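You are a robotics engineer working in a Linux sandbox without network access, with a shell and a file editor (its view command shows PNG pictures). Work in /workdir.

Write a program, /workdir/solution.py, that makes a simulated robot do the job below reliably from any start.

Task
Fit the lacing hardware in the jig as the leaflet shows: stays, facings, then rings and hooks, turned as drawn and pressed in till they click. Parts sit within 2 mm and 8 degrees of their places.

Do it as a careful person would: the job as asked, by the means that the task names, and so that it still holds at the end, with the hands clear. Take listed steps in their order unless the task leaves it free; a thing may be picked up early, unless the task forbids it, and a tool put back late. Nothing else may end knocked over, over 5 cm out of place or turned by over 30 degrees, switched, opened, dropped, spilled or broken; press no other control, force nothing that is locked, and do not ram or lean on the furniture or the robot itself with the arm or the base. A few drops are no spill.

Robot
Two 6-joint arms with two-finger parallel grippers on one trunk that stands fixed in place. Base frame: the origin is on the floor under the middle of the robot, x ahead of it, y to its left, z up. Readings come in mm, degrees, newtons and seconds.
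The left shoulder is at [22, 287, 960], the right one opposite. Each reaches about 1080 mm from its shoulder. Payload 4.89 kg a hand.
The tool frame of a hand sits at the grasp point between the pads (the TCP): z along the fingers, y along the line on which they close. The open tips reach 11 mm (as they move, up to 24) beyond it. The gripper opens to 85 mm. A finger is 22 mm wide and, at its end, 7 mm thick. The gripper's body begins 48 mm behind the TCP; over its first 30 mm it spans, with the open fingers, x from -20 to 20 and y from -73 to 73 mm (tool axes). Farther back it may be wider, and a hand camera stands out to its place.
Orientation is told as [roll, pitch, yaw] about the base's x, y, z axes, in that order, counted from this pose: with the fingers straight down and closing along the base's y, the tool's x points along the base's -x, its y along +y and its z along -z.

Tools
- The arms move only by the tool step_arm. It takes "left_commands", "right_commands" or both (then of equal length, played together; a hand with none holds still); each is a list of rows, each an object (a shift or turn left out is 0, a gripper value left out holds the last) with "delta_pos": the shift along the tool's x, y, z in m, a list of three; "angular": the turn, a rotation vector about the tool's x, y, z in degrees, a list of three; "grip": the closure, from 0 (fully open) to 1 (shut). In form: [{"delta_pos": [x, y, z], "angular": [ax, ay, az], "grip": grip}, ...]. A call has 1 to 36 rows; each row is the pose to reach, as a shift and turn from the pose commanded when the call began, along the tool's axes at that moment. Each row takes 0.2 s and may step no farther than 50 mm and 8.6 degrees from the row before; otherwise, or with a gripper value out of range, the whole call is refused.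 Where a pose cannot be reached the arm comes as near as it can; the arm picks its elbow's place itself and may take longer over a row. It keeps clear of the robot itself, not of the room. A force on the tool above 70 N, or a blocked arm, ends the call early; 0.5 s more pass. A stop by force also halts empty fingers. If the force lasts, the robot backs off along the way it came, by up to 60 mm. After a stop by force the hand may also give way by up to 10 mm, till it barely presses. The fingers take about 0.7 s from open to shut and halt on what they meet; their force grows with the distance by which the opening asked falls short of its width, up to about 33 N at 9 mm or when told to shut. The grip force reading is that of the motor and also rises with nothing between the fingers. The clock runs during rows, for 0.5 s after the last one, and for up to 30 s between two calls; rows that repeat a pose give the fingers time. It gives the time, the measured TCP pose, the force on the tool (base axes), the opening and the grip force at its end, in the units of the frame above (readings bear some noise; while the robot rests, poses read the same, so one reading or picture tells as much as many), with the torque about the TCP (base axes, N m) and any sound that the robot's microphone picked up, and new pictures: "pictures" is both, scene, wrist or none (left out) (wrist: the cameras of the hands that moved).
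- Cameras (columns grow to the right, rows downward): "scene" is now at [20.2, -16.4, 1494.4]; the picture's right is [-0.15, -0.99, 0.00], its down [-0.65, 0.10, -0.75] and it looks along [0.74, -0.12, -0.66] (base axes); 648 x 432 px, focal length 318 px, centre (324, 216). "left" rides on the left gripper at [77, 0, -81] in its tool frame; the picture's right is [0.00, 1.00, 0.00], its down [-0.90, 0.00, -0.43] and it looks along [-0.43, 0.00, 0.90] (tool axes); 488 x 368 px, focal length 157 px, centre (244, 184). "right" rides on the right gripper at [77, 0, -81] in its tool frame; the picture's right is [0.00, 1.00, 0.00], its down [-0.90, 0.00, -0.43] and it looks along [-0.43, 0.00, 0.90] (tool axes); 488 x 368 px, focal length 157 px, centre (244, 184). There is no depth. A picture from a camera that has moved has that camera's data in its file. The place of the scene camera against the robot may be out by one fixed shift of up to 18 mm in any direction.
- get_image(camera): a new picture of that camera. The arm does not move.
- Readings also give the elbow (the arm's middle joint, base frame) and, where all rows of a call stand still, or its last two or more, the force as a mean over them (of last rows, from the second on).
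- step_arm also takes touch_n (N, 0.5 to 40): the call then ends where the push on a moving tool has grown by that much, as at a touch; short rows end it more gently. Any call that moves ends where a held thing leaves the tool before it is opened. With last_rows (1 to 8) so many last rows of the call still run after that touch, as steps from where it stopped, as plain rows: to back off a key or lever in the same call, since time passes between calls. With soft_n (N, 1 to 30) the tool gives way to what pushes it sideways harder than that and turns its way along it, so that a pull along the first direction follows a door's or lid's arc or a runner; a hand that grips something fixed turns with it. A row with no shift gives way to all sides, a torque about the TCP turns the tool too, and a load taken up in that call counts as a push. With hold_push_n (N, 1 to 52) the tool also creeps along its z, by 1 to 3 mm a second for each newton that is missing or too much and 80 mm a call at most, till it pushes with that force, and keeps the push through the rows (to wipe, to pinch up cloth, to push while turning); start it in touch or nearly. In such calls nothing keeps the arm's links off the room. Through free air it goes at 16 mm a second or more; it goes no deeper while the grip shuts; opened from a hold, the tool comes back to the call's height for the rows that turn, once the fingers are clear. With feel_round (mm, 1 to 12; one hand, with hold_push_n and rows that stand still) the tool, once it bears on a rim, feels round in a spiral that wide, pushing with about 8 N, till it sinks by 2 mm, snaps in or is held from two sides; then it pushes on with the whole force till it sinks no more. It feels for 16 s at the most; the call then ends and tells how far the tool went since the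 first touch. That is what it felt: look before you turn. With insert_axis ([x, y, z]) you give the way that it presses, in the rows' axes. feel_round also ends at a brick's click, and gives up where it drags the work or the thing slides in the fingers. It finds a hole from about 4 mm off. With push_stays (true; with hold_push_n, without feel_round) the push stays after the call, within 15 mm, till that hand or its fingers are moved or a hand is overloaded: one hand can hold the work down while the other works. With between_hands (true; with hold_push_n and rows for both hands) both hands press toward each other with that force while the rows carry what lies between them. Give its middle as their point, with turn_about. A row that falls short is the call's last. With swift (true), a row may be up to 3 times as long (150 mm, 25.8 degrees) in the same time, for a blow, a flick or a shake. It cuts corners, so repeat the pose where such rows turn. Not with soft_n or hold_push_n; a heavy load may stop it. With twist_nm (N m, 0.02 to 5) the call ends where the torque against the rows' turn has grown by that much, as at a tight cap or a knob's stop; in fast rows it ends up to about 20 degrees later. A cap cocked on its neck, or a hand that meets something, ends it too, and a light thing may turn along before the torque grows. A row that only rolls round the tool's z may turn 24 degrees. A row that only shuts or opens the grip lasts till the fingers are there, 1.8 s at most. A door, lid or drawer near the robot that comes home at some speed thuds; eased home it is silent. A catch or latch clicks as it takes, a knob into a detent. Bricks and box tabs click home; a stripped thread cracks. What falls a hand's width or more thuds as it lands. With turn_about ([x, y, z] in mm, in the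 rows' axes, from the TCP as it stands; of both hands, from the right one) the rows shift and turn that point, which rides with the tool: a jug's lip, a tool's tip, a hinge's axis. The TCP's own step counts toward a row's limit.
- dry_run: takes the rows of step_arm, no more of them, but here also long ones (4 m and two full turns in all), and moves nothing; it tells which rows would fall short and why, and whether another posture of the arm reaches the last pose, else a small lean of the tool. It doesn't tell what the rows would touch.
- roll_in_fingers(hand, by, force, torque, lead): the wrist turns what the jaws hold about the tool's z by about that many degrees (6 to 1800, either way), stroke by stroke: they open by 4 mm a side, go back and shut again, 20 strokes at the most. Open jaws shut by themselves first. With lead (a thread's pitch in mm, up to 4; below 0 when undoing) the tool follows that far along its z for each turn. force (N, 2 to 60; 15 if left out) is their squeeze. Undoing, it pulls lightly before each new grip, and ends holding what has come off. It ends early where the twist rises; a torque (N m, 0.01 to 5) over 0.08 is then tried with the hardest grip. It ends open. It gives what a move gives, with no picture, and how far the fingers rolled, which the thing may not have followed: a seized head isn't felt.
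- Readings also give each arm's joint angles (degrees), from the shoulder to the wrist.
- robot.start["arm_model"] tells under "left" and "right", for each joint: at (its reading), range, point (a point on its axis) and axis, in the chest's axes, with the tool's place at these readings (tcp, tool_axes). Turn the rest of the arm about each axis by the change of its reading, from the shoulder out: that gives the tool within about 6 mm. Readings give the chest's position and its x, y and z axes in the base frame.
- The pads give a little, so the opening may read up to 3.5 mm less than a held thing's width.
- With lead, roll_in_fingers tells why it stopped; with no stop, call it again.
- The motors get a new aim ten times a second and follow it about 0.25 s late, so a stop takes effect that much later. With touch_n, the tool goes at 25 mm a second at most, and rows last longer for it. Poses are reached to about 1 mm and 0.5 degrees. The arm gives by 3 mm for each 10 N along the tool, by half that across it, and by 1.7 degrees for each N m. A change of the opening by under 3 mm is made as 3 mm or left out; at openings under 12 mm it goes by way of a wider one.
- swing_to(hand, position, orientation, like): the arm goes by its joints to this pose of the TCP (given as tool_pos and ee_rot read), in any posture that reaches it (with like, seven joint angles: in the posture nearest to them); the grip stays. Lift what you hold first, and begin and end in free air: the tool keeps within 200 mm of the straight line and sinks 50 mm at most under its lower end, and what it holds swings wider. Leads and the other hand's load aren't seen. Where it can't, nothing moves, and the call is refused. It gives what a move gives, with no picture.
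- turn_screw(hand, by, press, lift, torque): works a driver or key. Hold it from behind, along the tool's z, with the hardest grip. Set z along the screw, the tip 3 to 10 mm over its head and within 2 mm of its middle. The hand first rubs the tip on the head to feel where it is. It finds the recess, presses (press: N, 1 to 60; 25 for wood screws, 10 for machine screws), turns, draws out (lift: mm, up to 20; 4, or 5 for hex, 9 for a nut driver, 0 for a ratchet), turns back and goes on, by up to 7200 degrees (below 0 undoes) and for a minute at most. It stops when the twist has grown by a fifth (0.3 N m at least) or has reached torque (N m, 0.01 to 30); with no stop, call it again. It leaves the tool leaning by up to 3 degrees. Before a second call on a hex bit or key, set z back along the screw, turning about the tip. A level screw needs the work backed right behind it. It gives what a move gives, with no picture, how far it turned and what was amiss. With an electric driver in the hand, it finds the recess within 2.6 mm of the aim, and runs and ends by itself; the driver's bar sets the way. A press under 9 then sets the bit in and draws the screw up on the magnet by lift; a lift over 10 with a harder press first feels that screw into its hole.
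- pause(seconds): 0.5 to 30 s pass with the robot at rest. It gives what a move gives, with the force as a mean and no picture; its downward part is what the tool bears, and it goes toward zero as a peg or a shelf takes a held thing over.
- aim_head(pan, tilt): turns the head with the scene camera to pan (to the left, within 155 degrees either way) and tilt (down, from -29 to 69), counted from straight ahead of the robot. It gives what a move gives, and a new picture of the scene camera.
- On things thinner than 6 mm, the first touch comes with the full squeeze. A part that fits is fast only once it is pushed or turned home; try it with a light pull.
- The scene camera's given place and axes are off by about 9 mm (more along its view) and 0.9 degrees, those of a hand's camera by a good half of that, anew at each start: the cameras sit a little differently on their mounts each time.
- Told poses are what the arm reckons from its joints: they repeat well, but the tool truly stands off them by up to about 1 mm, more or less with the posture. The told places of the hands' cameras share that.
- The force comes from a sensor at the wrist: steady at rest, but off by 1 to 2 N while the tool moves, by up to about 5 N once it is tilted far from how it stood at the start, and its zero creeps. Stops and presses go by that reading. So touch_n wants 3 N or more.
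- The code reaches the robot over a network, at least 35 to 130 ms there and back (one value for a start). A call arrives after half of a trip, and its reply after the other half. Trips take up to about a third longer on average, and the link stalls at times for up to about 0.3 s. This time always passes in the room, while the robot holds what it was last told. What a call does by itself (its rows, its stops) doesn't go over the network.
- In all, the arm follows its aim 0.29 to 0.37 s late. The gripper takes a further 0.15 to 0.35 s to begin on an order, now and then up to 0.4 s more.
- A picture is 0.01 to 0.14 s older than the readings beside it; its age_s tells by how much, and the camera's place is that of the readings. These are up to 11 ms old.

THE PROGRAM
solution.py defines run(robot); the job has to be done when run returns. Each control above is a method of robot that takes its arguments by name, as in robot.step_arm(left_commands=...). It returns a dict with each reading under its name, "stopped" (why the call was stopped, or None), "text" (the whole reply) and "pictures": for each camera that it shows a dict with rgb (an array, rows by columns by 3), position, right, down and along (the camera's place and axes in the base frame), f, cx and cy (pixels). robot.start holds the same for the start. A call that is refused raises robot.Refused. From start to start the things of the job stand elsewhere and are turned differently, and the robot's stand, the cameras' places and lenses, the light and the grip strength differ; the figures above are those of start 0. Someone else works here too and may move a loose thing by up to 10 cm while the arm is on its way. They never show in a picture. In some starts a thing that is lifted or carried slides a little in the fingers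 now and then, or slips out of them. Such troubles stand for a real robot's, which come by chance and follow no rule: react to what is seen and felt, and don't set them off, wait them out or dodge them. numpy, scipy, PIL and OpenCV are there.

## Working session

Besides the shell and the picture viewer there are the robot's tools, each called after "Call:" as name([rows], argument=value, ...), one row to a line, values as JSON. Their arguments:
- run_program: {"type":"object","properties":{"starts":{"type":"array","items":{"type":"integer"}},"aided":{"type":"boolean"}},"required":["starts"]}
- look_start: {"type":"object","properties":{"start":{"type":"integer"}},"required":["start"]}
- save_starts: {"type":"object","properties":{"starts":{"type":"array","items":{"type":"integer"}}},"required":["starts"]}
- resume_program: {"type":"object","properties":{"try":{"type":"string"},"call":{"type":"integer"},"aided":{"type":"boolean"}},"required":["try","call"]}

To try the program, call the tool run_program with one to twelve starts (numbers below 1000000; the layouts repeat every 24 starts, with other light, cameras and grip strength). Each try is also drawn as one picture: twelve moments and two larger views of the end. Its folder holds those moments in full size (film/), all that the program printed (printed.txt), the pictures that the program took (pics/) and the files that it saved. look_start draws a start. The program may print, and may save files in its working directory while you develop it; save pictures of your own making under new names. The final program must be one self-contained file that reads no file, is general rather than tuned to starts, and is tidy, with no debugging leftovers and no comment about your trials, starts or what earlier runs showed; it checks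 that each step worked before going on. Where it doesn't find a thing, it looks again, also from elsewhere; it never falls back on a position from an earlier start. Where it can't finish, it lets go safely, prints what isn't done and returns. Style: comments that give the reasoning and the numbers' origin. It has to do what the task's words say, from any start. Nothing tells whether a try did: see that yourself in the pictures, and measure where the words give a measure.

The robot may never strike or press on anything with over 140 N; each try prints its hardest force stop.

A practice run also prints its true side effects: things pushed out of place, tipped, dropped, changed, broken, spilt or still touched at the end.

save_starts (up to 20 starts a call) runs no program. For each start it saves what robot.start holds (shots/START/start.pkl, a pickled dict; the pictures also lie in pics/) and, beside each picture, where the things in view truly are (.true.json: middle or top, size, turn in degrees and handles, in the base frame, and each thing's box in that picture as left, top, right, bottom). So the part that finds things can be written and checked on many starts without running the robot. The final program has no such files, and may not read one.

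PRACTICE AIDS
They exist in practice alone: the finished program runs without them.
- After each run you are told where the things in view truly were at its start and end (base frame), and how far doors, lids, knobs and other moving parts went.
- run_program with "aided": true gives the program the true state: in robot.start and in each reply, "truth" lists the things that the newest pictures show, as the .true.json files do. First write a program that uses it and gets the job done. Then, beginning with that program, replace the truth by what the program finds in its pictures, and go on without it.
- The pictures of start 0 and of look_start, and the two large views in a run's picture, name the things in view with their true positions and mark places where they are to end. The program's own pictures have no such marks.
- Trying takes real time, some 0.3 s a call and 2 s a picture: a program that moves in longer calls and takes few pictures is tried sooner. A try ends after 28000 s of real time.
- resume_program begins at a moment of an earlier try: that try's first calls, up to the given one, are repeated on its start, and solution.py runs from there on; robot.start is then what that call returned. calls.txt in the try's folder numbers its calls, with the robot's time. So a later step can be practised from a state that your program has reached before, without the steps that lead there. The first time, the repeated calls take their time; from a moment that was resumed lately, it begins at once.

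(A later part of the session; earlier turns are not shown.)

```bash
cd /workdir && cat src/y_job.py
```

```text
# ------------------------------------------------------------------ the job

PROUD = 1.4  # how far a part stands above the leather till it is pressed in, as felt
WIDE = 50  # the opening between grasps; the gripper makes changes under 3 mm badly, so all go by way of it


class Job:
    """What is known of the bench, and the steps of the work."""

    def __init__(self, robot):
        self.robot, self.reply = robot, robot.start
        self.clicked, self.latched = False, 0  # whether the present part has clicked; how many are fast
        self.left, self.right = self.hands = Hand(self, "left"), Hand(self, "right")
        self.busy = None
        self.solids = np.concatenate([SOLIDS, KEEP_OUT])
        self.strips = [Strip(kind, side) for kind in STRIPS for side in (-1, 1)]
        # Loops and back walls face the middle of the jig. The leaflet's order: rings, black, silver.
        self.seats = [Part(shape, shift(jig_holes(side, FACING_TOP)[k]) @ turn(Z * 90 * side))
                      for k, shape in enumerate(ROW) for side in (1, -1)]
        self.laid, self.fitted, self.loose = [], [], []
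        self.failures, self.blanks, self.surveys = [], [], 0
        self.source = self.load = None  # where the held thing was taken from, and its points in the tool frame
        self.unsure = False  # whether something has gone amiss since the board was last looked at
        self.lost_at = None  # below the place where a part was last lost from the fingers
        self.steps, self.chance = 0, np.random.default_rng(0)  # steps spent on the present seat

    def whim(self, count=None):
        """Random costs. They grow with the steps that a seat takes, so that no vain plan is repeated for ever."""
        return self.chance.random(count) * min(6 * max(self.steps - 4, 0), 60)

    def listen(self):
        """A part snaps as it goes home, and pops if it is levered loose again."""
        heard = self.reply.get("heard") or ""
        self.clicked = "pop" not in heard and (self.clicked or "snap" in heard)
        self.latched += heard.count("snap") - heard.count("pop")

    # ---- arms and cameras

    def make_way_for(self, hand):
        """Only one arm is over the board at a time."""
        if self.busy not in (None, hand):
            self.park(self.busy)
        self.busy = hand

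    def park(self, hand):
        hand.travel(inv(hand.board) @ rigid(DOWN[:3, :3], (430, 480 * hand.mirror[1], 1120)))
        self.busy = None

    def leave(self):
        """Takes the arm that is at work out of the way."""
        for _ in range(3):
            try:
                self.make_way_for(None)
            except Trouble as trouble:
                self.back_off(trouble)

    def find_board(self, pan):
        """Finds the board roughly, with the head camera."""
        self.reply = self.reply if pan is None else self.robot.aim_head(pan=pan, tilt=45)
        picture = self.reply["pictures"]["scene"]
        camera = rigid(np.stack([picture[k] for k in ("right", "down", "along")], 1), picture["position"])
        guess = shift((750, 0, 760))  # the middle of the search: ahead, at bench height
        score, found = match_board(View(picture, inv(guess) @ camera), 400, range(-30, 31, 5))
        if score < .42:
            raise Trouble("the work board is not in sight")
        for hand in self.hands:
            hand.board = guess @ found

    def prepare(self):
        """Lets each hand find the board exactly; if that fails, all begins anew with the head turned."""
        for pan in (None, 0, -25, 25):
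            try:
                self.find_board(pan)
                self.park(self.left)
                self.right.calibrate(np.array([0, -150, TRAY_TOP + 5]))
                self.left.board = self.right.board
                self.left.calibrate(np.array([0, 0, JIG_FLOOR + 2]))
                self.left.opening = self.right.opening = WIDE
                return
            except Trouble as trouble:
                self.back_off(trouble)
                self.leave()
        raise Trouble("the work board is not to be found")

    def handy(self, point):
        """Both hands, the better one for a point first. The one at work stays as long as it reaches well."""
        def stretch(hand):
            far = norm((carry(hand.board, point) - SHOULDER * hand.mirror)[:2])
            return far if hand is not self.busy or far > 900 else 0

        return sorted(self.hands, key=stretch)

    def look_down(self, target, distance, points=None):
        """A picture from above a place, by the hand that gets the best one."""
        target = np.array(target, float)
        target[2] = max(target[2], surface(target) - 2)
        offers = [(*hand.overhead(target, distance, target[None] if points is None else points), hand)
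                  for hand in self.hands]
        _, pose, hand = min(offers, key=lambda offer: offer[0] + 12 * (offer[2] is not self.busy))
        if pose is None:
            raise Trouble("no camera can get above a place")
        return hand.look(pose)

    def sweep(self, xs, ys, distance):
        """Pictures from above a grid of places, row by row and to and fro."""
        views = []
        for row, y in enumerate(ys):
            for x in xs[::1 if row % 2 else -1]:
                try:
                    views.append(self.look_down((x, y, 30), distance))
                except Trouble as trouble:
                    print(f"no picture at {x:.0f}, {y:.0f}: {trouble}")
        if not views:
            raise Trouble("the cameras cannot get above the bench")
        return views

    def look_round(self):
        """After a mishap: follows the board, which is loose on the bench, and looks for stray parts on and near it.

        Gives the move from the old board frame to the new.
        """
        tops = [max([JIG_FLOOR] + [strip.seat[2, 3] for strip in self.laid if strip.side == side]) for side in (-1, 1)]
        holes = np.vstack([TRAY_HOLES, jig_holes(-1, tops[0]), jig_holes(1, tops[1])])
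        doubt = np.array([.001, .001, 3, 10, 10, .001])
        views = self.sweep((-50, 50), (40, -90, -220), 125)
        move, count = fit_holes(views, rigid(), holes, doubt, 8)
        if count < 16:
            move = match_board(self.look_down((0, -100, 30), 250), 120, range(-15, 16, 3))[1]
            move, count = fit_holes(views, move, holes, doubt, 8)
        if count < 12 or norm(carry(move, holes) - holes, axis=1).max() < .8:  # less is the arms' own error
            move = rigid()
        for hand in self.hands:
            hand.board = hand.board @ move
        for thing in views + [part for part in self.loose if surface(part.middle) < BOARD_TOP]:
            thing.pose = inv(move) @ thing.pose
        self.spot(views, 10)
        if self.lacking and self.lost_at is not None:
            self.inspect(self.lost_at)
        self.unsure, self.lost_at = False, None
        return inv(move)

    # ---- finding rings and hooks

    @property
    def parts(self):
        return self.loose + self.fitted

    def surplus(self, shape):
        """How many more parts of a kind are known than the two rows need."""
        return sum(part.shape is shape for part in self.parts) - 2 * ROW.count(shape)

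    @property
    def lacking(self):
        return min(map(self.surplus, ROW)) < 0

    def others(self, part):
        return [other for other in self.parts if other is not part]

    def forget(self, part):
        self.loose = [other for other in self.loose if norm(other.middle - part.middle) > 7]

    def add(self, part):
        """Takes a part into the record, in place of any that was thought to lie there."""
        self.forget(part)
        self.loose.append(part)

    def spot(self, views, tries):
        """Adds the parts that views show and that we do not know yet; gives the spots left in doubt."""
        holes = np.vstack([HOLES] + [carry(strip.pose, strip.holes) for strip in self.strips])
        spots, busy = busy_map(views, holes)
        # Lettering and rails make the jig and the rack busy too, and parts seldom get there.
        busy *= np.where((abs(spots[..., 0]) < 72) & (spots[..., 1] > -115) | (spots[..., 1] > 150), .6, 1)
        busy *= box_gap(spots, KEEP_OUT) > -8
        # A silver hook hardly shows against the tray, but it hides the hole that it stands in.
        seen = [find_holes(view, TRAY_HOLES, 2)[0] for view in views]
        for k, hole in enumerate(TRAY_HOLES):
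            looks = [k in found for view, found in zip(views, seen) if clarity(view, hole) > .5]
            if looks and np.mean(looks) < .5:
                busy[norm(spots[..., :2] - hole[:2], axis=-1) < 2] += .4
        for blank in self.blanks:
            busy *= np.where(norm(spots - blank, axis=-1) < 10, .6, 1)

        def pass_over(part):
            busy[cKDTree(part.points[:, :2]).query(spots[..., :2], distance_upper_bound=7)[0] < 7] = 0

        for part in self.parts:
            pass_over(part)
        doubtful = []
        while self.lacking and busy.max() > .15 and len(doubtful) < tries:
            point = spots.reshape(-1, 3)[busy.argmax()]
            chosen = best_views(views, point, 3)
            part = recognise(chosen, point, self.parts, 11, 4)[0] if len(chosen) > 1 else None
            # What looked like a part from afar but not from near by is only believed after another close look.
            known = [other.middle for other in self.parts] + self.blanks
            if part and all(norm(part.middle - place) > 7 for place in known):
                self.add(part)
                pass_over(part)
            else:
                part = None
                doubtful.append(point)
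            busy[norm(spots - point, axis=-1) < (4 if part else 12)] = 0
        return doubtful

    def survey(self):
        """Looks the bench over for loose parts, each time from other places, and closely where in doubt."""
        if self.surveys % 2:
            views = self.sweep((-110, -30, 60, 150), (320, 200, 70, -70, -200, -330, -450), 120)
        else:
            views = self.sweep((-95, -20, 55, 125), (135, 0, -134, -268, -390), 120)
        self.surveys += 1
        self.loose = []
        doubtful = self.spot(views, 25)
        for part in self.loose.copy():  # from afar one kind of hook may pass for the other
            if self.lacking and self.surplus(part.shape) > 0:
                self.revisit(part)
        for point in doubtful[:3 * self.surveys + 3]:
            if self.lacking and all(norm(point - part.middle) > 12 for part in self.parts):
                self.inspect(point)

    def revisit(self, part):
        """Looks closely at a known part before it is handled; it may have rolled or been moved."""
        self.forget(part)
        count = len(self.loose)
        shaded = surface(part.middle) < TRAY_TOP  # down beside the fixtures
        part = self.inspect(part.middle, part if shaded and self.troubles(part) < 3 else None)
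        self.unsure |= len(self.loose) == count
        return part

    def inspect(self, point, known=None):
        """Close pictures of a spot till one pose of a part leads clearly; gives the part there, or None."""
        views, part = [], None
        while len(views) < (5 if part else 3):
            for hand in self.handy(point):
                try:
                    views.append(hand.look_at(point, 65, views))
                    break
                except Trouble as trouble:
                    print(f"no close picture: {trouble}")
            else:
                break
            if len(views) > 1:
                part, lead = recognise(views, point, self.parts, 10, 8, known)
                if part and norm(part.middle - point) < 7 and lead > 1.15:
                    break
                point = part.middle if part else point
        if part is None or any(norm(part.middle - other.middle) < 7 for other in self.fitted):
            if surface(point) != TRAY_TOP:  # the tray has nothing that looks like a part
                self.blanks.append(point)
            self.spot(views, 4)
            return None
        self.add(part)
        return part

    # ---- handling

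    def choose(self, planner, thing, *details):
        """The hand with the best plan, and that plan; the other hand is asked only if the first one's is poor."""
        offers = []
        for hand in self.handy(thing.pose[:3, 3]):
            way = planner(hand, thing, self.others(thing), *details)
            if way is not None:
                offers.append((way.cost + 10 * (hand is not self.busy), hand, way))
                if way.cost < 45:
                    break
        return min(offers, key=first) if offers else (np.inf, None, None)

    def reach_for(self, hand, way):
        """Goes in along the open fingers."""
        ready = way.tool @ shift(-20 * Z)
        hand.opening = way.opening
        hand.travel(shift(10 * Z) @ ready)
        hand.move(ready, stride=5, rest=1)
        hand.creep(way.tool)
        if hand.gap_to(way.tool) > 2.5:
            raise Trouble("the fingers met something on their way in")

    def take(self, hand, way, thing, least):
        """Grasps a thing and lifts it; the width between the fingers must be at least so much."""
        self.reach_for(hand, way)
        width = hand.pinch() if isinstance(thing, Part) else hand.grip(0)
        if not least < width < way.width + 3:
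            raise Trouble(f"the fingers shut on {width:.1f} mm, not {way.width:.1f}")
        self.source, self.load = hand.pose, carry(inv(way.tool), thing.points[::8])
        hand.move(shift(13 * Z) @ hand.pose, stride=5)

    def let_go(self, hand, by=7):
        """Opens a little, draws back along the fingers, and opens wide only when clear."""
        self.source = None
        hand.grip(max(hand.read("width") + by, 14))
        hand.move(hand.pose @ shift(-22 * Z), stride=6)
        hand.opening = WIDE

    def attempt(self, hand, way, action, *details):
        """Does a thing with a planned grasp. If that fails, what is still held goes back where it came from."""
        try:
            action(hand, way, *details)
        except Trouble as trouble:
            print(f"trying again: {trouble}")
            self.failures.append(way.tool)
            self.unsure = True
            try:
                if self.source is not None and hand.holds_something() and not self.clicked:
                    hand.travel(shift(12 * Z) @ self.source, self.load)
                    hand.creep(self.source)
            finally:
                tips = carry(hand.pose, 23 * Z)
                self.lost_at = np.r_[tips[:2], surface(tips) + 8]
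                self.let_go(hand)

    def back_off(self, trouble):
        """After a failed step: draws the hand back if it is down among the parts."""
        print(f"trying again: {trouble}")
        self.unsure = True
        if self.busy and self.busy.pose[2, 3] < 200:
            with contextlib.suppress(Trouble):
                self.busy.move(shift(15 * Z) @ self.busy.pose @ shift(-20 * Z), stride=10)
            self.busy.opening = WIDE

    # ---- stays and facings

    def sight(self, strip):
        """Looks for a strip within 40 mm of where it is thought to be; tells whether it is there."""
        views = [self.look_down(carry(strip.pose, np.array([7 * strip.side, y, 0])), 135, strip.points[::12])
                 for y in (45, -45)]
        level = shift(strip.pose[:3, 3]) @ turn(Z * bearing(strip.pose[:3, 0]))
        guesses = (shift(np.array([-9, 0, 9])[:, None, None] * Z) @ level
                   @ turn(np.arange(-18, 19, 3)[:, None] * Z)).reshape(-1, 4, 4)
        pose = max((strip.search(view, guesses, 40, 1.5) for view in views), key=first)[1]
        for doubt in ((2, 2, 1, 2, 2, 4), (1, 1.5, .5, 1, 1, 1.5)):
            score, pose = strip.settle(views, pose, doubt)
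        there = score > .75 and strip.has_colour(views[0], pose)
        if there:
            strip.rest(pose)
        return there

    def find_strip(self, strip):
        """Finds a strip where it was last, or else anywhere on the bench."""
        with contextlib.suppress(Trouble):
            if self.sight(strip):
                return
        guesses = (shift(np.array([6, 18, 30])[:, None, None] * Z)
                   @ turn(np.arange(0, 360, 3)[:, None] * Z)).reshape(-1, 4, 4)
        strip.pose = max((strip.search(view, shift(view.eye * (1, 1, 0)) @ guesses, 130, 2.5)
                          for view in self.sweep((-50, 90), (300, 150, 0, -150), 230)), key=first)[1]
        if not self.sight(strip):
            raise Trouble(f"the {strip.name} is not to be found")

    def held_pose(self, hand, strip, held, reach):
        """How a strip lies in the hand, which it may have slid in."""
        view = hand.look()
        pose = strip.search(view, view.tool @ held @ turn(np.arange(-4, 5, 2)[:, None] * Z), reach, 1.25)[1]
        score, pose = strip.settle([view], pose, (.4, .1, 1, 1, 1, .5))
        if score < .75:
            raise Trouble(f"the {strip.name} does not lie in the fingers as it should")
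        return inv(view.tool) @ pose

    def carry_strip(self, hand, way, strip, sway):
        """Takes a strip, sees how it lies in the fingers, and lowers it to its place with a sway (mm)."""
        self.take(hand, way, strip, way.width - 3.5)
        held = self.held_pose(hand, strip, inv(way.tool) @ strip.pose, 20)
        over = JIG_RIM + strip.thick - strip.seat[2, 3] + .8  # from there it just clears the rims
        try:
            hand.travel(shift(Z * (over + 12)) @ way.pose @ inv(held), self.load)
            hand.move(shift(Z * (over + 3)) @ way.pose @ inv(held), stride=4, rest=1)
            held = self.held_pose(hand, strip, held, 12)
            goal = way.pose @ inv(held)
            hand.creep(shift(Z * over) @ goal)
        except Trouble:
            if not hand.holds_something():
                strip.fall(hand.pose @ held)
            raise
        # The pocket leaves 0.5 mm of play, about the arm's own error. So the strip sways on its
        # way down, each end at its own beat, and falls in where it passes over the pocket.
        rows = np.arange(1, 31)
        toe, collar, along = (sway * np.sin(2 * np.pi * rows / beat) * np.clip((30 - rows) / 5, 0, 1)
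                              for beat in (5, 6, 7))
        lowest = max(surface(goal[:3, 3]) + SKIM - lowest_finger(goal, way.width), 0)
        steps = np.stack([0 * rows, 0 * rows, np.degrees((1.3 * collar - toe) / 180), (toe + 1.3 * collar) / 2, along,
                          np.interp(rows, (0, 15), (over, lowest))], 1)
        strip.pose = way.pose
        hand.play(list(way.pose @ twist(steps) @ inv(held)), touch_n=8)
        self.let_go(hand, 9)

    def clear_jig(self):
        """Takes stray parts off the jig, where they would get under a strip."""
        for self.steps in range(12):
            stray = next(filter(on_jig, self.loose), None)
            if stray and (stray := self.revisit(stray)) and on_jig(stray):
                self.improve(stray, np.zeros((len(TRAY_HOLES), len(YAWS))))

    def lay(self, strip):
        """Moves a strip till it is seen to lie flat in its pocket."""
        for attempt in range(12):
            try:
                self.clear_jig()
                self.find_strip(strip)
                if attempt and not strip.seated():
                    strip.pose = self.look_round() @ strip.pose
                if strip.seated():
                    strip.pose = strip.seat
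                    self.laid.append(strip)
                    return
                _, hand, way = self.choose(plan_strip, strip)
                if way is None:
                    raise Trouble(f"no hand can take the {strip.name}")
                self.attempt(hand, way, self.carry_strip, strip, min(.9 + .2 * attempt, 1.6))
            except Trouble as trouble:
                self.back_off(trouble)
        raise Trouble(f"the {strip.name} does not go into its pocket")

    # ---- rings and hooks

    def carry_part(self, hand, way, part, least, over):
        """Takes a part and brings it to a height over its goal. Meanwhile it is off the record."""
        self.take(hand, way, part, least)
        self.forget(part)
        hand.travel(shift(Z * over) @ way.goal, self.load, rest=2)
        if not hand.holds_something() or hand.read("width") < least:
            raise Trouble(f"the {part.shape.name} has moved in the fingers")

    def shift_part(self, hand, way, part):
        """Takes a part to the tray, and sets its pin in a hole or lays it down. Any hold is good enough for that."""
        self.carry_part(hand, way, part, 3, max(way.sink, 0) + 9)
        hand.creep(way.goal, touch=3)
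        self.add(Part(part.shape, way.pose))
        self.let_go(hand)

    def fit_part(self, hand, way, part, seat):
        self.carry_part(hand, way, part, way.width - 1.5, PIN + 7)
        self.drive(hand, way, seat)

    def square(self, hand, way, part, seat):
        """Turns a part true in its hole, and presses it in. Lifted, it might stick there and take the strips along."""
        self.failures.append(shift(seat.middle - 23 * Z))
        self.reach_for(hand, way)
        hand.pinch()
        hand.move(shift(Z * (part.pose - seat.pose)[2, 3]) @ way.goal, stride=2)
        self.drive(hand, way, seat)

    def drive(self, hand, way, seat):
        """Lowers the held part into its seat and presses: the click takes about 15 N."""
        hand.creep(shift(Z) @ way.goal)
        short = hand.measured[2, 3] - way.goal[2, 3]
        if short > PIN + 2 or hand.grip(0) < way.width - 2:
            raise Trouble(f"the {seat.shape.name} does not stand in the fingers as it should")
        if short < 3:
            hand.press(22, rows=4)
        else:  # the pin bears on the leather or on the jig
            hand.press(26, feel_round=4)
        if not self.clicked and hand.measured[2, 3] > way.goal[2, 3] + 4:
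            raise Trouble("the pin did not find its hole")
        self.add(Part(seat.shape, seat.pose))
        self.let_go(hand, 5)

    def press(self, part, force):
        """Presses a part that stands in a hole with the shut fingertips: a ring on its dome, a hook on its tongue."""
        top = (0, -5.2, 4.7) if part.shape is RING else (0, 0, part.shape.high[2])
        spin, pitch = grid((0, 180), (0, -10, 10, -20, 20)).T
        tools = part.pose @ shift(top) @ turn(spin[:, None] * Z) @ turn(pitch[:, None] * Y) @ DOWN
        tools = tools @ shift(-Z * tip_reach(0) + 8 * np.sign(pitch)[:, None] * X)  # on the lower corner
        _, hand, tool = min(((abs(lean) + 99 * ~hand.reaches(tool) + hand.effort(tool) / 9, hand, tool)
                             for hand in self.hands for lean, tool in zip(pitch, tools)), key=first)
        self.failures.append(shift(part.middle - 23 * Z))
        hand.travel(shift(Z * 20) @ tool)
        hand.grip(0)
        hand.creep(shift(-Z * 2) @ tool)
        hand.press(force, rows=8)
        hand.move(shift(Z * 25) @ tool, stride=5)
        hand.opening = WIDE

    def push(self, hand, way):
        """Shoves a part aside with the shut fingers."""
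        hand.travel(shift(Z * 25) @ way.tool)
        hand.grip(0)
        hand.creep(way.tool, touch=3)
        hand.creep(shift(way.goal[:3, 3] - way.tool[:3, 3]) @ hand.pose, touch=8)
        hand.move(shift(Z * 25) @ hand.pose, stride=5)
        hand.opening = WIDE

    def troubles(self, part):
        """How many grasps have failed about where a part lies."""
        return sum(norm(carry(tool, 23 * Z) - part.middle) < 16 for tool in self.failures)

    def best_move(self, part, costs):
        room = box_gap(TRAY_HOLES, [other.box for other in self.others(part)])
        costs = costs + np.where(room > 10, 150 / np.maximum(room, 1), np.inf)[:, None]
        best = self.choose(plan_move, part, range(LOOSE_GRIP), costs)
        return best if best[0] < 65 else min(best, self.choose(plan_move, part, [LOOSE_GRIP], costs), key=first)

    def improve(self, part, costs):
        """One step to get a part standing in the tray."""
        if part.askew() and self.troubles(part) % 2 == 0:
            return self.press(part.askew(), 5)
        cost, hand, way = self.best_move(part, costs)
        if cost > 150:  # it is hemmed in: a neighbour may be easier to take away
            for other in [other for other in self.loose if 0 < norm(other.middle - part.middle) < 38]:
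                other = self.revisit(other)
                offer = self.best_move(other, costs) if other else [np.inf]
                if offer[0] < cost:
                    (cost, hand, way), part = offer, other
                    break
        if way is not None and self.troubles(part) % 4 < 3:
            return self.attempt(hand, way, self.shift_part, part)
        _, hand, way = self.choose(plan_push, part)
        self.failures.append(shift(part.middle - 23 * Z))
        if way is not None:
            self.attempt(hand, way, self.push)
            self.failures.append(way.tool)

    def advance(self, part, seat, costs):
        """One step with a part toward a seat for its kind."""
        miss = inv(seat.pose) @ part.pose
        pin, yaw = carry(miss, -5 * Z), bearing(miss[:3, 0])
        if norm(pin[:2]) < 3 and pin[2] < 1 and angle(miss[:3, 2], Z) < 20 and abs(yaw) < 35:  # it is in its hole
            if abs(yaw) < 4 + self.troubles(seat) and miss[2, 3] < 3.5 + self.troubles(seat):
                self.press(seat, 30)
                self.clicked |= self.troubles(seat) > 2  # pressed thrice with twice the click's force, it is home
                return
            part.pose = seat.pose @ shift(Z * max(miss[2, 3] - .6, PROUD)) @ turn(Z * yaw)
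            _, hand, way = self.choose(plan_fitting, part, seat.pose)
            if way is not None:
                return self.attempt(hand, way, self.square, part, seat)
        elif part.hole() is not None:
            cost, hand, way = self.choose(plan_fitting, part, seat.pose)
            if cost < self.choose(plan_fitting, seat, seat.pose)[0] + 25 + self.whim():  # else it should stand better
                return self.attempt(hand, way, self.fit_part, part, seat)
        self.improve(part, costs)

    def next_part(self, seat):
        """What lies in the jig must go first. What is on the tray is next, which keeps the tray free."""
        parts = [part for part in self.loose if part.shape is seat.shape or on_jig(part)]
        return min(parts, default=None, key=lambda part: (
            2 * self.troubles(part) - 20 * on_jig(part) - 3 * (part.middle[2] > TRAY_TOP - 3)
            + angle(part.pose[:3, 2], Z) / 180))

    def fill(self, seat):
        """Looks, plans and makes one step at a time, till a part has clicked into the seat or it is no use."""
        costs, surveys, self.clicked = stand_costs(self.hands, seat, self.fitted), self.surveys, False
        for self.steps in range(60):
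            try:
                if self.unsure or self.steps % 6 == 5:  # slow progress may mean that the board has slid
                    self.look_round()
                part = self.next_part(seat)
                if part is None and self.surveys > surveys + 3:
                    break
                if part is None:
                    self.survey()
                elif (part := self.revisit(part)) and part.shape is seat.shape:
                    self.advance(part, seat, costs)
                elif part and on_jig(part):
                    self.improve(part, costs)
            except Trouble as trouble:
                self.back_off(trouble)
            if self.clicked:
                self.forget(seat)
                self.fitted.append(seat)
                return
        print(f"No {seat.shape.name} could be found and fitted at {seat.pose[:2, 3].round()}.")

    def faults(self):
        """The filled seats whose parts are not seen within the task's 2 mm and 8 degrees."""
        views, seen = self.sweep((-25, 25), (70, 0, -70), 110), []
        for seat in self.fitted:
            patches = [close_up(view, seat.middle, self.others(seat)) for view in best_views(views, seat.middle, 3)]
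            doubt = 0, 0, 4, .7, .7, 0
            score, pose = seat.shape.settle(patches, seat.pose, [1, .5], doubt) if patches else (0, seat.pose)
            seen.append([score / seat.shape.sure, angle(pose[:3, 0], seat.pose[:3, 0]), *(pose - seat.pose)[:2, 3]])
        seen = np.reshape(seen, (-1, 4))
        off = norm(seen[:, 2:] - np.median(seen[:, 2:], 0), axis=1)  # what all have in common is the board's shift
        return list(itertools.compress(self.fitted, (seen[:, 0] < 1) | (seen[:, 1] > 8) | (off > 2)))

    def check(self):
        """Looks the work over. A pop may have been any part's, so they are gone over till it is made good."""
        faults = self.faults()
        if self.latched < len(self.fitted):
            for seat in sorted(self.fitted, key=lambda seat: seat not in faults):
                if self.latched < len(self.fitted):
                    self.fitted.remove(seat)
                    self.add(Part(seat.shape, seat.pose))
                    self.fill(seat)
            faults = self.faults()
        for seat in faults:
            print(f"In doubt: the {seat.shape.name} at {seat.pose[:2, 3].round()} clicked, but does not look right.")

    def work(self):
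        self.prepare()
        self.survey()
        for strip in self.strips:
            self.lay(strip)
        self.solids = np.concatenate([self.solids, [(strip.points.min(0) - 5 * Z, strip.points.max(0))
                                                    for strip in self.laid]])
        for seat in 2 * self.seats:  # a part that is not to be had at first may be, once the others are out of its way
            if seat not in self.fitted:
                self.fill(seat)
        self.check()
```

```bash
cd /workdir && cat src/a_base.py src/b_hand.py src/z_run.py
```

```text
"""Fits the lacing hardware in the jig: two stays, two facings, then eight rings and eight hooks.

The head camera finds the work board roughly. From the board's holes each hand camera then finds it exactly,
and its own seat on the hand too. The strips are found by their outlines, taken by their long edges and
lowered into their pockets. Rings and hooks may lie any way up: each is found by matching a model of it to
close pictures, grasped anew till it stands in a hole of the tray, and from there carried to the jig, turned
as drawn and pressed till it clicks. Each step is planned from a fresh look, so a mishap only costs more steps.
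"""
import contextlib
import itertools

import cv2
import numpy as np
from scipy.optimize import least_squares
from scipy.spatial import cKDTree
from scipy.spatial.transform import Rotation

X, Y, Z = np.eye(3)
inv, norm = np.linalg.inv, np.linalg.norm


class Trouble(Exception):
    """A step did not work out; whoever catches this looks again or gives up."""


# ------------------------------------------------------------------ rigid motions
# Poses are 4 x 4 matrices in mm. All helpers take stacks of them as well.

def rigid(axes=np.eye(3), place=(0, 0, 0)):
    axes, place = np.asarray(axes), np.asarray(place)
    pose = np.zeros(np.broadcast_shapes(axes.shape[:-2], place.shape[:-1]) + (4, 4))
    pose[..., :3, :3], pose[..., :3, 3], pose[..., 3, 3] = axes, place, 1
    return pose


def shift(by):
    return rigid(place=by)


def turn(vector):
    """The turn by a rotation vector in degrees."""
    vector = np.asarray(vector, float)
    axes = Rotation.from_rotvec(vector.reshape(-1, 3), degrees=True).as_matrix()
    return rigid(axes.reshape(vector.shape + (3,)))


def twist(six):
    """A turn (degrees) and a shift (mm) as one pose."""
    return shift(six[..., 3:]) @ turn(six[..., :3])


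def turn_of(pose):
    return Rotation.from_matrix(pose[..., :3, :3]).as_rotvec(degrees=True)


def carry(pose, points):
    return points @ np.swapaxes(pose[..., :3, :3], -1, -2) + (
        pose[..., None, :3, 3] if np.ndim(points) > 1 else pose[..., :3, 3])


def unit(v):
    return v / np.maximum(norm(v, axis=-1, keepdims=True), 1e-9)


def dot(a, b):
    return (a * b).sum(-1)


def angle(a, b):
    return np.degrees(np.arccos(np.clip(dot(unit(a), unit(b)), -1, 1)))


def heading(degrees):
    a = np.radians(degrees)
    return np.stack([np.cos(a), np.sin(a), 0 * a], -1)


def bearing(way):
    return np.degrees(np.arctan2(way[..., 1], way[..., 0]))


def first(items):
    return items[0]


def grid(*axes):
    return np.array(list(itertools.product(*axes)), float)


def box_gap(points, boxes):
    """Distance from points to the nearest box; below 0 inside."""
    gap = np.full(points.shape[:-1], np.inf)
    for low, high in boxes:
        x, y, *z = np.moveaxis(np.maximum(low - points, points - high), -1, 0)
        most = np.maximum.reduce([x, y, *z])
        gap = np.minimum(gap, np.where(most < 0, most, np.sqrt(sum(np.maximum(out, 0) ** 2 for out in (x, y, *z)))))
    return gap


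# ------------------------------------------------------------------ the work board
# Board frame: origin on the bench under the middle of the jig, y toward TOE, z up.
# The sizes were measured on the board itself, by triangulation and by touch.

BOARD_TOP, RACK_TOP, TRAY_TOP, JIG_FLOOR, JIG_RIM, FACING_TOP = 8, 16, 19, 24, 28, 29
BENCH_EDGE = -133
WHITE, WOOD, CREAM = (225, 225, 225), (185, 150, 105), (220, 220, 208)
STEEL, SLATE, LEATHER = (215, 215, 218), (80, 85, 90), (160, 95, 70)
FIXTURES = [  # x from, to; y from, to; top; colour
    (BENCH_EDGE, 600, -900, 900, 0, WHITE),
    (-100, 100, -305, 355, BOARD_TOP, WOOD),
    (-80, 80, -123, 123, 13, WOOD),
    (-93, 93, -291, -145, TRAY_TOP, CREAM),
    (-72, 72, -115, 115, JIG_FLOOR, STEEL),
    (-72, 72, 60, 115, JIG_RIM, SLATE),
    (-72, 72, -115, -53, JIG_RIM, SLATE),
] + [(-100, 100, y - 4, y + 4, RACK_TOP, WOOD) for y in (169, 239, 307)]
# The rest of the bench belongs to other work: a boot, a counter and machines behind the
# board, more boots on the right, the leaflet's stand on the left. The arms stay out of it.
OTHER_WORK = [(188, 600, -165, 140, 70), (198, 600, -60, 140, 185), (198, 600, -280, 900, 4),
              (203, 600, -280, 900, 75), (300, 600, -900, 900, 330), (-10, 600, -900, -520, 160),
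              (-100, 600, 380, 900, 40), (40, 110, 380, 900, 200)]
LEAFLET_FOOT, LEAFLET_TOP = np.array([(-93, 380, 0), (57, 380, 267)])  # the near edge of the leaning card
SOLIDS, KEEP_OUT = (np.array([[(b[0], b[2], -50), (b[1], b[3], b[4])] for b in boxes], float)
                    for boxes in (FIXTURES, OTHER_WORK))

HOLE_RIM = 3.9  # all holes are 4 to 5 mm wide, so this far out lies their bright rim
TRAY_HOLES = grid(-72 + 45 * np.arange(4), -165 - 36 * np.arange(4), [TRAY_TOP])
# A row has eight holes at 24 mm from TOE on, and bends outward toward the collar.
ROW_Y, ROW_BEND, ROW_X = 84 - 24 * np.arange(8), np.array([0, 0, 0, 0, .2, 1.5, 4.2, 8.25]), 31
RACK_Y = 242
STRIP_OUTLINE = np.array([  # of a far strip, from the line of its first holes
    (-6.5, 102.2), (8.5, 102.2), (14.2, 97), (14.5, 67), (15.3, 36), (17.1, 0), (20.3, -34), (27.2, -67),
    (34.6, -95.5), (29, -104.2), (7.5, -104.2), (-1.4, -95.5), (-6.7, -67), (-10.7, -34), (-12.1, 0), (-12.1, 97)])
STRIPS = {"stay": dict(thick=2, rack_x=23, seat=JIG_FLOOR, colour=WHITE),
          "facing": dict(thick=3, rack_x=72, seat=JIG_FLOOR + 2, colour=LEATHER)}


def other_work_gap(points):
    """Distance from points to the things that are no part of the job."""
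    edge = LEAFLET_TOP - LEAFLET_FOOT
    off = points - LEAFLET_FOOT - edge * np.clip((points - LEAFLET_FOOT) @ edge / (edge @ edge), 0, 1)[..., None]
    return np.minimum(box_gap(points, KEEP_OUT), norm(np.minimum(off, (np.inf, 0, np.inf)), axis=-1))


def row_holes(side):
    """A strip's holes in its own frame; side is -1 for the near row, 1 for the far."""
    return np.stack([side * ROW_BEND, ROW_Y, 0 * ROW_Y], -1)


def jig_holes(side, height):
    return row_holes(side) + (side * ROW_X, 0, height)


# ------------------------------------------------------------------ the arm's build

DOWN = rigid(np.diag([-1., 1., -1.]))  # fingers down, as the readings count from it
CAMERA = rigid([[0, -.9026, -.4305], [1, 0, 0], [0, -.4305, .9026]], (77, 0, -81))
# Lengths from robot.start["arm_model"], for the left arm; the right is its mirror image.
SHOULDER, SIDESTEP, UPPER_ARM, FOREARM, WRIST, TOOL = (60, 420, 960), 134, 425, 392, 100, 242


def tip_reach(width):
    """How far the fingertips stand beyond the TCP: they swing on 57.5 mm links."""
    return 11 + np.sqrt(57.5 ** 2 - (width / 2 - 5.5) ** 2) - 44


def finger_boxes(width):
    """Both pads (22 x 7 mm) and the fingers behind them (16 x 13 mm), in the tool frame."""
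    end, near = tip_reach(width), width / 2
    boxes = np.array([[(-11, near, end - 38), (11, near + 7, end)],
                      [(-8, near, end - 45), (8, near + 13, end - 6)]])
    return np.concatenate([boxes, np.sort(boxes * (1, -1, 1), axis=1)])


def finger_sweep(width, opening):
    """Points on the open fingers' outsides, and on the ends of the pads when they are shut."""
    pad, finger = finger_boxes(opening)[:2]
    points = np.vstack([grid(np.linspace(-11, 11, 5), [pad[1, 1]], pad[1, 2] - np.array([0, 5, 11, 20])),
                        grid((-8, 0, 8), [finger[1, 1]], finger[1, 2] - np.array([0, 6, 14, 25])),
                        grid(np.linspace(-11, 11, 5), (width / 2, width / 2 + 7), [tip_reach(width)]),
                        grid((-11, 11), [width / 2], tip_reach(width) - np.array([5, 11, 20]))])
    return np.vstack([points, points * (1, -1, 1)])


def hand_balls(width, pads=False):
    """Knuckles, body, cable box, camera, wrist and, if asked, the pads as balls: x, y, z, radius."""
    end = tip_reach(width)
    balls = [(0, s * y, z, r) for s in (-1, 1) for y, z, r in ((width / 2 + 14, end - 52, 17), (48, -55, 24))]
    balls += [(0, 0, -75, 36), (0, 0, -110, 42), (0, 0, -160, 46), (0, 0, -205, 52), (0, 0, -TOOL, 62),
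              (-42, 0, -95, 28), (82, 0, -92, 30)]
    if pads:
        balls += [(x, s * (width / 2 + 4), end - z, 6) for x in (-7, 7) for s in (-1, 1) for z in (5, 20)]
    return np.array(balls)


def wrist_frame(mirror, place, along):
    """The arm's plane and the axis of the last joint but one, for a TCP and its z."""
    along = along * mirror
    centre = place * mirror - TOOL * along - SHOULDER
    radius = np.maximum(np.hypot(centre[..., 0], centre[..., 1]), SIDESTEP)
    outward = heading(np.degrees(np.arctan2(centre[..., 1], centre[..., 0]) + np.arcsin(SIDESTEP / radius)))
    across = np.cross(Z, outward)
    return centre, outward, across, unit(np.cross(along, across)), along


def arm_plane(end, outward):
    """For the forearm's end: its distance from the shoulder, the upper arm's lean and the elbow's bend (radians)."""
    out, up = dot(end, outward), end[..., 2]
    stretch = np.hypot(out, up)
    elbow = np.arccos(np.clip((stretch ** 2 - UPPER_ARM ** 2 - FOREARM ** 2) / (2 * UPPER_ARM * FOREARM), -1, 1))
    lift = np.arctan2(out, up) - np.arctan2(FOREARM * np.sin(elbow), UPPER_ARM + FOREARM * np.cos(elbow))
    return stretch, lift, elbow


def posture(mirror, pose):
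    """For poses in the base frame: the arm's stretch (mm) and its last three joints."""
    centre, outward, across, link, along = wrist_frame(mirror, pose[..., :3, 3], pose[..., :3, 2])
    stretch, lift, elbow = arm_plane(centre - WRIST * link, outward)
    bend = np.degrees(lift + elbow + np.arctan2(link[..., 2], dot(link, outward)))
    x = pose[..., :3, 0] * mirror
    roll = np.degrees(np.arctan2(dot(x, np.cross(along, link)), -dot(x, link)))
    return stretch, bend, angle(-along, across), roll


def arm_balls(mirror, pose):
    """For poses in the base frame: the middles of balls of 65 mm that cover the wrist's link and the forearm."""
    centre, outward, across, link, _ = wrist_frame(mirror, pose[..., :3, 3], pose[..., :3, 2])
    end = centre - WRIST * link + SIDESTEP * across
    slope = sum(arm_plane(end, outward)[1:])[..., None]
    forearm = [end - back * (outward * np.sin(slope) + Z * np.cos(slope)) for back in (0, 80, 160, 240)]
    return (np.stack([centre - WRIST * link] + forearm, -2) + SHOULDER) * mirror


def rolled_pose(mirror, place, along, roll):
    """The pose at a TCP and its z in which the last joint reads roll."""
    link, z = wrist_frame(mirror, place, along)[3:]
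    roll = np.radians(roll)[..., None]
    x = (np.cross(z, link) * np.sin(roll) - link * np.cos(roll)) * mirror
    return rigid(np.stack([x, np.cross(along, x), along], -1), place)


# ------------------------------------------------------------------ pictures

class View:
    """A picture with the pose of its camera (right, down, along) in the board frame."""

    CLEAR_ROWS = 196  # the fingers never reach higher in a hand camera's picture

    def __init__(self, picture, pose, tool=None):
        self.rgb = np.asarray(picture["rgb"], np.uint8)
        self.pose, self.tool, self.f = pose, tool, picture["f"]
        # OpenCV counts from the middle of the first pixel, the cameras from its corner.
        self.centre = np.array([picture["cx"], picture["cy"]]) - .5

    @property
    def eye(self):
        return self.pose[:3, 3]

    def pixels(self, points):
        local = (points - self.eye) @ self.pose[:3, :3]
        return self.centre + self.f * local[..., :2] / np.maximum(local[..., 2:], 1e-3)

    def shows(self, points, border=3, anywhere=False):
        u, v = np.moveaxis(self.pixels(points), -1, 0)
        rows = self.rgb.shape[0] if anywhere or self.tool is None else self.CLEAR_ROWS
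        return (u > border) & (u < self.rgb.shape[1] - border) & (v > border) & (v < rows - border)

    def sample(self, points, image=None):
        return lookup(self.rgb.astype(np.float32) if image is None else image, self.pixels(points))


def lookup(image, pixels):
    """Values of an image between its pixels."""
    flat = pixels.reshape(-1, 2).astype(np.float32)
    padded = np.concatenate([flat, np.zeros((-len(flat) % 1024, 2), np.float32)]).reshape(-1, 1024, 2)
    values = cv2.remap(image, padded, None, cv2.INTER_LINEAR, borderMode=cv2.BORDER_REPLICATE)
    return values.reshape((-1,) + image.shape[2:])[:len(flat)].reshape(pixels.shape[:-1] + image.shape[2:])


def plane(xs, ys, height):
    return np.stack(np.broadcast_arrays(xs[:, None], ys[None, :], height), -1).astype(float)


def match_board(view, span, yaws):
    """Where in a view the board lies, by its colours: the correlation and its pose."""
    cell = 4

    def pattern(rgb):  # brightness and warmth, less what changes slowly with the light
        both = np.dstack([rgb.mean(2), 2 * (rgb[..., 0] - rgb[..., 2])]).astype(np.float32)
        return cv2.GaussianBlur(both, (0, 0), 1) - cv2.GaussianBlur(both, (0, 0), 6)

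    xs, ys = np.arange(-120, 121, cell), np.arange(-320, 371, cell)
    drawn = np.zeros((len(xs), len(ys), 3), np.float32)
    for x0, x1, y0, y1, _, colour in FIXTURES:
        drawn[np.ix_((xs > x0) & (xs < x1), (ys > y0) & (ys < y1))] = colour
    shapes = [(s["rack_x"], RACK_Y, s["colour"]) for s in STRIPS.values()] + [(ROW_X, 0, STEEL)]
    for (x, y, colour), side in itertools.product(shapes, (-1, 1)):
        corners = ((STRIP_OUTLINE + (x, y)) * (side, 1) - (xs[0], ys[0])) / cell
        cv2.fillPoly(drawn, [np.rint(corners[:, ::-1]).astype(np.int32)], colour)
    steps = np.arange(-span, span + 1, cell)
    wide = plane(np.arange(xs[0] - span, xs[-1] + span + 1, cell),
                 np.arange(ys[0] - span, ys[-1] + span + 1, cell), TRAY_TOP)
    best = -1, None
    for yaw in yaws:
        points = carry(turn(Z * yaw), wide)
        seen = pattern(view.sample(points)) * view.shows(points)[..., None]
        fit = cv2.matchTemplate(seen, pattern(drawn), cv2.TM_CCORR_NORMED)
        i, j = np.unravel_index(fit.argmax(), fit.shape)
        if fit[i, j] > best[0]:
            best = fit[i, j], turn(Z * yaw) @ shift((steps[i], steps[j], 0))
    return best


def darkness(seen, cell):
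    """How much darker each spot of a top view is than all of the ring round it."""
    soft = cv2.GaussianBlur(seen, (0, 0), .5 / cell)
    steps = np.rint(heading(np.arange(0, 360, 30))[:, :2] * HOLE_RIM / cell).astype(int)
    around = np.min([np.roll(soft, step, (0, 1)) for step in steps], 0)
    return 1 - (soft + 1) / (around + 1), around


def find_holes(view, holes, reach):
    """Looks for each hole within reach (mm) of its place; gives indices and pixels."""
    cell = .25
    steps = np.arange(-reach - 5, reach + 5.01, cell)
    patch, grey = plane(steps, steps, 0), view.rgb.astype(np.float32).mean(2)
    usable = view.shows(holes, 6) & (angle(view.eye - holes, Z) < 64) & (norm(holes - view.eye, axis=1) < 260)
    found, pixels = [], []
    for k in np.flatnonzero(usable):
        seen = view.sample(holes[k] + patch, grey)
< truncated lines 331-421 >
...solids) - margin, other_work_gap(centres) - berth)
        return (gaps - np.r_[balls[:, 3], [65] * arm.shape[-2]]).min(-1)

    def line(self, start, end, stride=45):
        """Poses from start (left out) to end, no farther apart than a row may step."""
        start, end = self.board @ start, self.board @ end
        way, turning = end[:3, 3] - start[:3, 3], turn_of(inv(start) @ end)
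        roll, last_roll = posture(self.mirror, np.array([start, end]))[3]
        count = int(max(norm(way) / stride, norm(turning) / 8)) + 1
        while True:
            part = np.arange(1, count + 1)[:, None] / count
            if norm(turning) < 30 and abs(last_roll - roll) < 90:
                poses = shift(part * way) @ start @ turn(part * turning)
            else:  # the last joint cannot wrap round, so a wide turn follows its angle
                along = unit(start[:3, 2] * (1 - part) + end[:3, 2] * part)
                poses = rolled_pose(self.mirror, start[:3, 3] + part * way, along,
                                    roll + part[:, 0] * (last_roll - roll))
            steps = inv(np.concatenate([[start], poses[:-1]])) @ poses
            if norm(turn_of(steps), axis=1).max() < 8.4:
                return list(inv(self.board) @ poses)
            count += 1

    def play(self, poses, again=True, **options):
        """Runs through poses; tells whether the call was ended early by a touch."""
        feeling = "touch_n" in options or "hold_push_n" in options
        for start in range(0, len(poses), 36):
            aims = self.board @ np.array(poses[start:start + 36])
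            rows = [{"delta_pos": list(step[:3, 3] / 1000), "angular": list(turn_of(step)),
                     "grip": 1 - self.opening / 85} for step in inv(self.aim) @ aims]
            last = start + 36 >= len(poses)
            given = {key: value for key, value in options.items() if last or key != "pictures"}
            try:
                self.job.reply = self.job.robot.step_arm(**{self.name + "_commands": rows}, **given)
            except self.job.robot.Refused as refusal:
                raise Trouble(f"the {self.name} arm refused a move: {refusal}") from None
            self.job.listen()
            stopped = self.job.reply["stopped"] or ""
            if stopped or "hold_push_n" in options:
                self.aim = self.reading
                if "left the tool" in stopped:
                    raise Trouble(f"something slipped out of the {self.name} hand")
                if not feeling:
                    raise Trouble(f"the {self.name} arm was stopped: {stopped}")
                self.aim[:3, :3] = aims[norm(aims[:, :3, 3] - self.aim[:3, 3], axis=1).argmin(), :3, :3]
                return True
            self.aim = aims[-1]
            miss = inv(self.aim) @ self.reading
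            far, load = norm(miss[:3, 3]), norm(self.read("force"))
            if far < 4 + .3 * load and norm(turn_of(miss)) < 2.5:  # the arm gives by 0.3 mm a newton
                # The arm lands within 0.5 mm of its aim, by chance. A share of each
                # miss keeps our record of the aim from drifting, without chasing that.
                if load < 4 and not (feeling and far > 1.5):
                    self.aim = self.aim @ twist(.3 * np.r_[turn_of(miss), miss[:3, 3]])
                continue
            self.aim = self.reading
            if not again or far > 25:  # from farther off, the straight way may not be clear
                raise Trouble(f"the {self.name} arm fell short of a pose")
            self.play(self.line(self.pose, inv(self.board) @ aims[-1]), False, **given)
        return False

    def move(self, *stations, stride=45, rest=0, **options):
        """Straight lines through the stations; rest rows let the arm settle."""
        poses = [self.pose]
        for station in stations:
            poses += self.line(poses[-1], station, stride)
        return self.play(poses[1:] + poses[-1:] * rest, **options)

    def lifted(self, stations, load):
        """The way through some stations with each pose lifted just enough to keep clear, or None."""
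        balls, margin, solids, stride = hand_balls(self.opening, True), FREE, SOLIDS, 35
        if load is not None:  # what may slip is carried slowly, and only just over the parts that we know
            balls = np.vstack([balls, np.c_[load, np.ones(len(load))]])
            margin, solids, stride = 9, [*self.job.solids, *(part.box for part in self.job.parts)], 15
        poses = [self.pose]
        for station in stations:
            poses += self.line(poses[-1], station, stride)
        poses, rows = np.array(poses), np.arange(len(poses))
        slope = 8 * np.maximum(abs(rows - rows[:, None]) - 1, 0)  # rise a row early: the arm cuts corners
        # From a start that is too near other work or at the end of its reach, the arm has three rows to recover.
        berth = np.minimum(self.spare(poses[0], balls, 0, [], 0) + 5 * rows[:, None], BERTH)
        for step in range(9):
            lack = -self.spare(poses, balls, margin, solids, berth)
            if lack.max() < 1:
                return poses if self.reaches(poses, 12 + 9 * (rows < 3)).all() else None
            lift = np.where(lack > 0, lack + 2 * step ** 2, 0)  # to get over a wall takes more than the lack
            poses = shift(Z * (lift - slope).max(1)[:, None]) @ poses
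        return None

    def ways(self, lead, end, load):
        """Clear ways to a pose, by way of some leading stations, each with its cost.

        Where the straight way fails, or would swing a load high, the hand rolls with its fingers pointing
        down. Far out they must lean outward for that, or the hand must come nearer to the shoulder.
        """
        ends = self.board @ np.array([self.pose, *lead, end][-2:])
        out = unit((ends[:, :3, 3] - SHOULDER * self.mirror) * (1, 1, 0))
        roll, ways = posture(self.mirror, ends)[3], []
        for lean, back in ((None, 0), (0, 0), (.5, 0), (1, 0), (.5, 120), (0, 250)):
            via = [] if lean is None else inv(self.board) @ rolled_pose(
                self.mirror, ends[:, :3, 3] - back * out, unit(lean * out - Z), roll)
            poses = self.lifted([*lead, *via, end], load)
            if poses is not None:
                ways.append((poses[:, 2, 3].max() + len(poses) / 2 + back, poses))
            if ways and load is None:
                break
        return ways

    def travel(self, end, load=None, **options):
        """Goes to a pose by a clear way; load is some points of a held thing, in the tool frame."""
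        self.job.make_way_for(self)
        inward = 0 if load is None else INLAND - carry(self.pose, load)[:, 0].mean()
        for lead in [[shift(X * far) @ self.pose] for far in np.arange(inward, 20, -12)] + [[]]:
            if ways := self.ways(lead, end, load):
                poses = min(ways, key=first)[1]
                self.move(poses[0], *poses, end, **options)
                return
        raise Trouble(f"the {self.name} arm finds no clear way")

    def creep(self, end, touch=4):
        """A slow move that ends at a touch, slowest toward its end. It also lands more truly than a fast one."""
        back, left = self.pose[:3, 3] - end[:3, 3], [0, 0]
        while left[-1] < norm(back):
            left.append(left[-1] + np.clip(left[-1] / 3, .5, 2))
        return self.play([shift(unit(back) * far) @ end for far in left[-2::-1]], touch_n=touch)

    def press(self, force, rows=2, **options):
        """Presses down with a force: plumb while it feels round, else along the fingers."""
        if options:
            options["insert_axis"] = list(-self.pose[2, :3])
        self.play([self.pose] * rows, hold_push_n=force, **options)

    def gap_to(self, pose):
        return norm(self.measured[:3, 3] - pose[:3, 3])

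    def grip(self, width, **options):
        """Opens or shuts the fingers where they are; gives the opening that they reach."""
        self.opening = width
        self.play([self.pose], **options)
        return self.read("width")

    def pinch(self):
        """Takes hold of a small part; gives the opening.

        The full squeeze twists it into a steady hold while it still lies on the ground. Then the grip eases to
        4 mm less than the part (15 N), for under the full 33 N a part that slides shoots across the bench.
        """
        return self.grip(max(self.grip(0) - 4, 0))

    def holds_something(self):
        return self.read("width") > self.opening + 1.2

    def view(self):
        """The picture that came with the last reply."""
        return View(self.job.reply["pictures"][self.name], self.measured @ self.mount, self.measured)

    def look(self, pose=None):
        if pose is None:
            self.play([self.pose], pictures="wrist")
        else:
            self.travel(pose, rest=2, pictures="wrist")
        return self.view()

    def lookouts(self, target, distance, spots):
        """Free poses from which the camera has the target in sight at one of the spots."""
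        out = self.outward(target)
        leans = [(0, 0)] + [(lean, side) for lean in (18, 35) for side in (0, -55, 55, -110, 110)] + [(50, 0)]
        tools = np.array([turn(-lean * heading(out + side + 90)) @ turn(Z * (out + spin)) @ DOWN
                          for lean, side in leans for spin in (0, -45, 45, -90, 90, -135, 135)])
        cameras = tools @ self.mount
        rays = carry(rigid(cameras[:, :3, :3]), unit(np.array(spots, float)))
        reach = distance * np.array([1, 1.2, 1.45, 1.75, 2.2])[:, None, None, None]
        eyes = target - reach * rays
        poses = (shift(eyes - cameras[:, None, :3, 3]) @ tools[:, None]).reshape(-1, 4, 4)
        eyes = eyes.reshape(-1, 3)
        good = self.reaches(poses) & (angle(eyes - target, Z) < 56)
        poses, eyes = poses[good], eyes[good]
        sight = target + unit(eyes - target)[:, None] * np.arange(4, 64, 4)[:, None]
        good = (self.spare(poses, hand_balls(self.opening, True)) > 0) & (box_gap(sight, SOLIDS).min(1) > 2)
        return poses[good], eyes[good]

    def effort(self, poses):
        """About how many rows it takes to get to each pose."""
        roll = posture(self.mirror, self.board @ poses)[3] - posture(self.mirror, self.aim)[3]
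        turning = np.hypot(roll, angle(poses[..., :3, 2], self.pose[:3, 2]))
        return np.maximum(turning / 8, norm(poses[..., :3, 3] - self.pose[:3, 3], axis=-1) / 45)

    def overhead(self, target, distance, points):
        """The handiest pose for a picture straight down on a target that shows some points, and its cost."""
        poses, eyes = self.lookouts(target, distance, [(0, -.45, 1)])
        local = carry(inv(poses @ self.mount), points)
        aside, down = np.moveaxis(local[..., :2] / local[..., 2:], -1, 0)
        hidden = (abs(aside) > 1.45) | (down < -1.1) | (down > .07)
        costs = angle(eyes - target, Z) + norm(eyes - target, axis=1) / 3 + self.effort(poses) + 60 * hidden.mean(1)
        return (costs.min(), poses[costs.argmin()]) if len(poses) else (np.inf, None)

    def look_at(self, target, distance, others=()):
        """A close picture of a point, from as far as may be from the other views' sides."""
        spots = grid((-.8, -.4, 0, .4, .8), (-.6, -.25), [1])
        poses, eyes = self.lookouts(target, distance, spots)
        if not len(poses):
            raise Trouble(f"the {self.name} camera cannot get near")
        apart = np.min([angle(eyes - target, view.eye - target) for view in others]
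                       or [60 - angle(eyes - target, Z)], 0)
        worth = np.minimum(apart, 60) - 45 * norm(eyes - target, axis=1) / distance - 1.2 * self.effort(poses)
        return self.look(poses[worth.argmax()])

    def calibrate(self, target):
        """Finds the board and the camera's true seat, from holes seen with the wrist turned about."""
        holes = np.vstack([TRAY_HOLES, jig_holes(-1, JIG_FLOOR), jig_holes(1, JIG_FLOOR)])
        out, views, self.mount = self.outward(target), [], CAMERA
        for lean, spin, distance in ((10, 0, 220), (10, 0, 140), (45, 0, 100), (20, 45, 130), (35, 80, 110),
                                     (0, 80, 140), (0, -80, 140), (35, -80, 110)):
            poses, eyes = self.lookouts(target, distance, [(0, -.45, 1)])
            if not len(poses):
                raise Trouble(f"the {self.name} camera cannot get above the board")
            wish = turn(-lean * heading(out + 90)) @ turn(Z * (out + spin)) @ DOWN
            view = self.look(poses[(norm(turn_of(inv(wish) @ poses), axis=1)
                                    + norm(eyes - target, axis=1) / 5).argmin()])
            if not views:  # the head camera leaves the board 40 mm in doubt, more than a hole's pitch
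                move = match_board(view, 60, np.arange(-6, 7, 2))[1]
                self.board, view.pose = self.board @ move, inv(move) @ view.pose
            line_up(view, holes)
            views.append((view, self.reading))
            for reach in (6, 3):
                counts = self.fit_mount(views, holes, reach)
        if np.median(counts) < 5:  # most pictures show 7 to 20 holes; a false fit explains only one or two pictures
            raise Trouble(f"the {self.name} camera's pictures do not agree with the board")

    def fit_mount(self, views, holes, reach):
        """Fits board and mount to the holes that views show; gives how many in each agree to within a pixel."""
        def misses(x):
            for view, tool in views:
                view.pose = inv(board @ twist(x[:6])) @ tool @ CAMERA @ twist(x[6:])
            return [view.pixels(holes[k]) - pixels for (view, _), (k, pixels) in zip(views, found)]

        # The board lies level; the camera sits within about 6 mm and 0.6 degrees of its told place.
        doubt = np.array([.05, .05, 5, 30, 30, 10, .6, .6, .6, 6, 6, 6])
        board = shift(self.board[:3, 3]) @ turn(Z * turn_of(self.board)[2])
        found = [find_holes(view, holes, reach) for view, _ in views]
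        x = np.zeros(12)
        for scale in (2, .3):
            x = least_squares(lambda x: np.r_[np.vstack(misses(x)).ravel(), .2 * x / doubt], x,
                              loss="soft_l1", f_scale=scale).x
        self.board, self.mount = board @ twist(x[:6]), CAMERA @ twist(x[6:])
        return [(norm(miss, axis=1) < 1).sum() for miss in misses(x)]


def run(robot):
    job = Job(robot)
    try:
        job.work()
    except Trouble as trouble:
        print(f"Cannot go on: {trouble}.")
    job.leave()
    missing = [strip.name for strip in job.strips if strip not in job.laid]
    missing += [seat.shape.name for seat in job.seats if seat not in job.fitted]
    if missing:
        print(f"Not fitted: {', '.join(missing)}.")
    elif job.latched < len(job.seats):
        print("All parts are in their places, but not all were heard to click and stay.")
    else:
        print("The strips are in, and all rings and hooks have clicked.")
```

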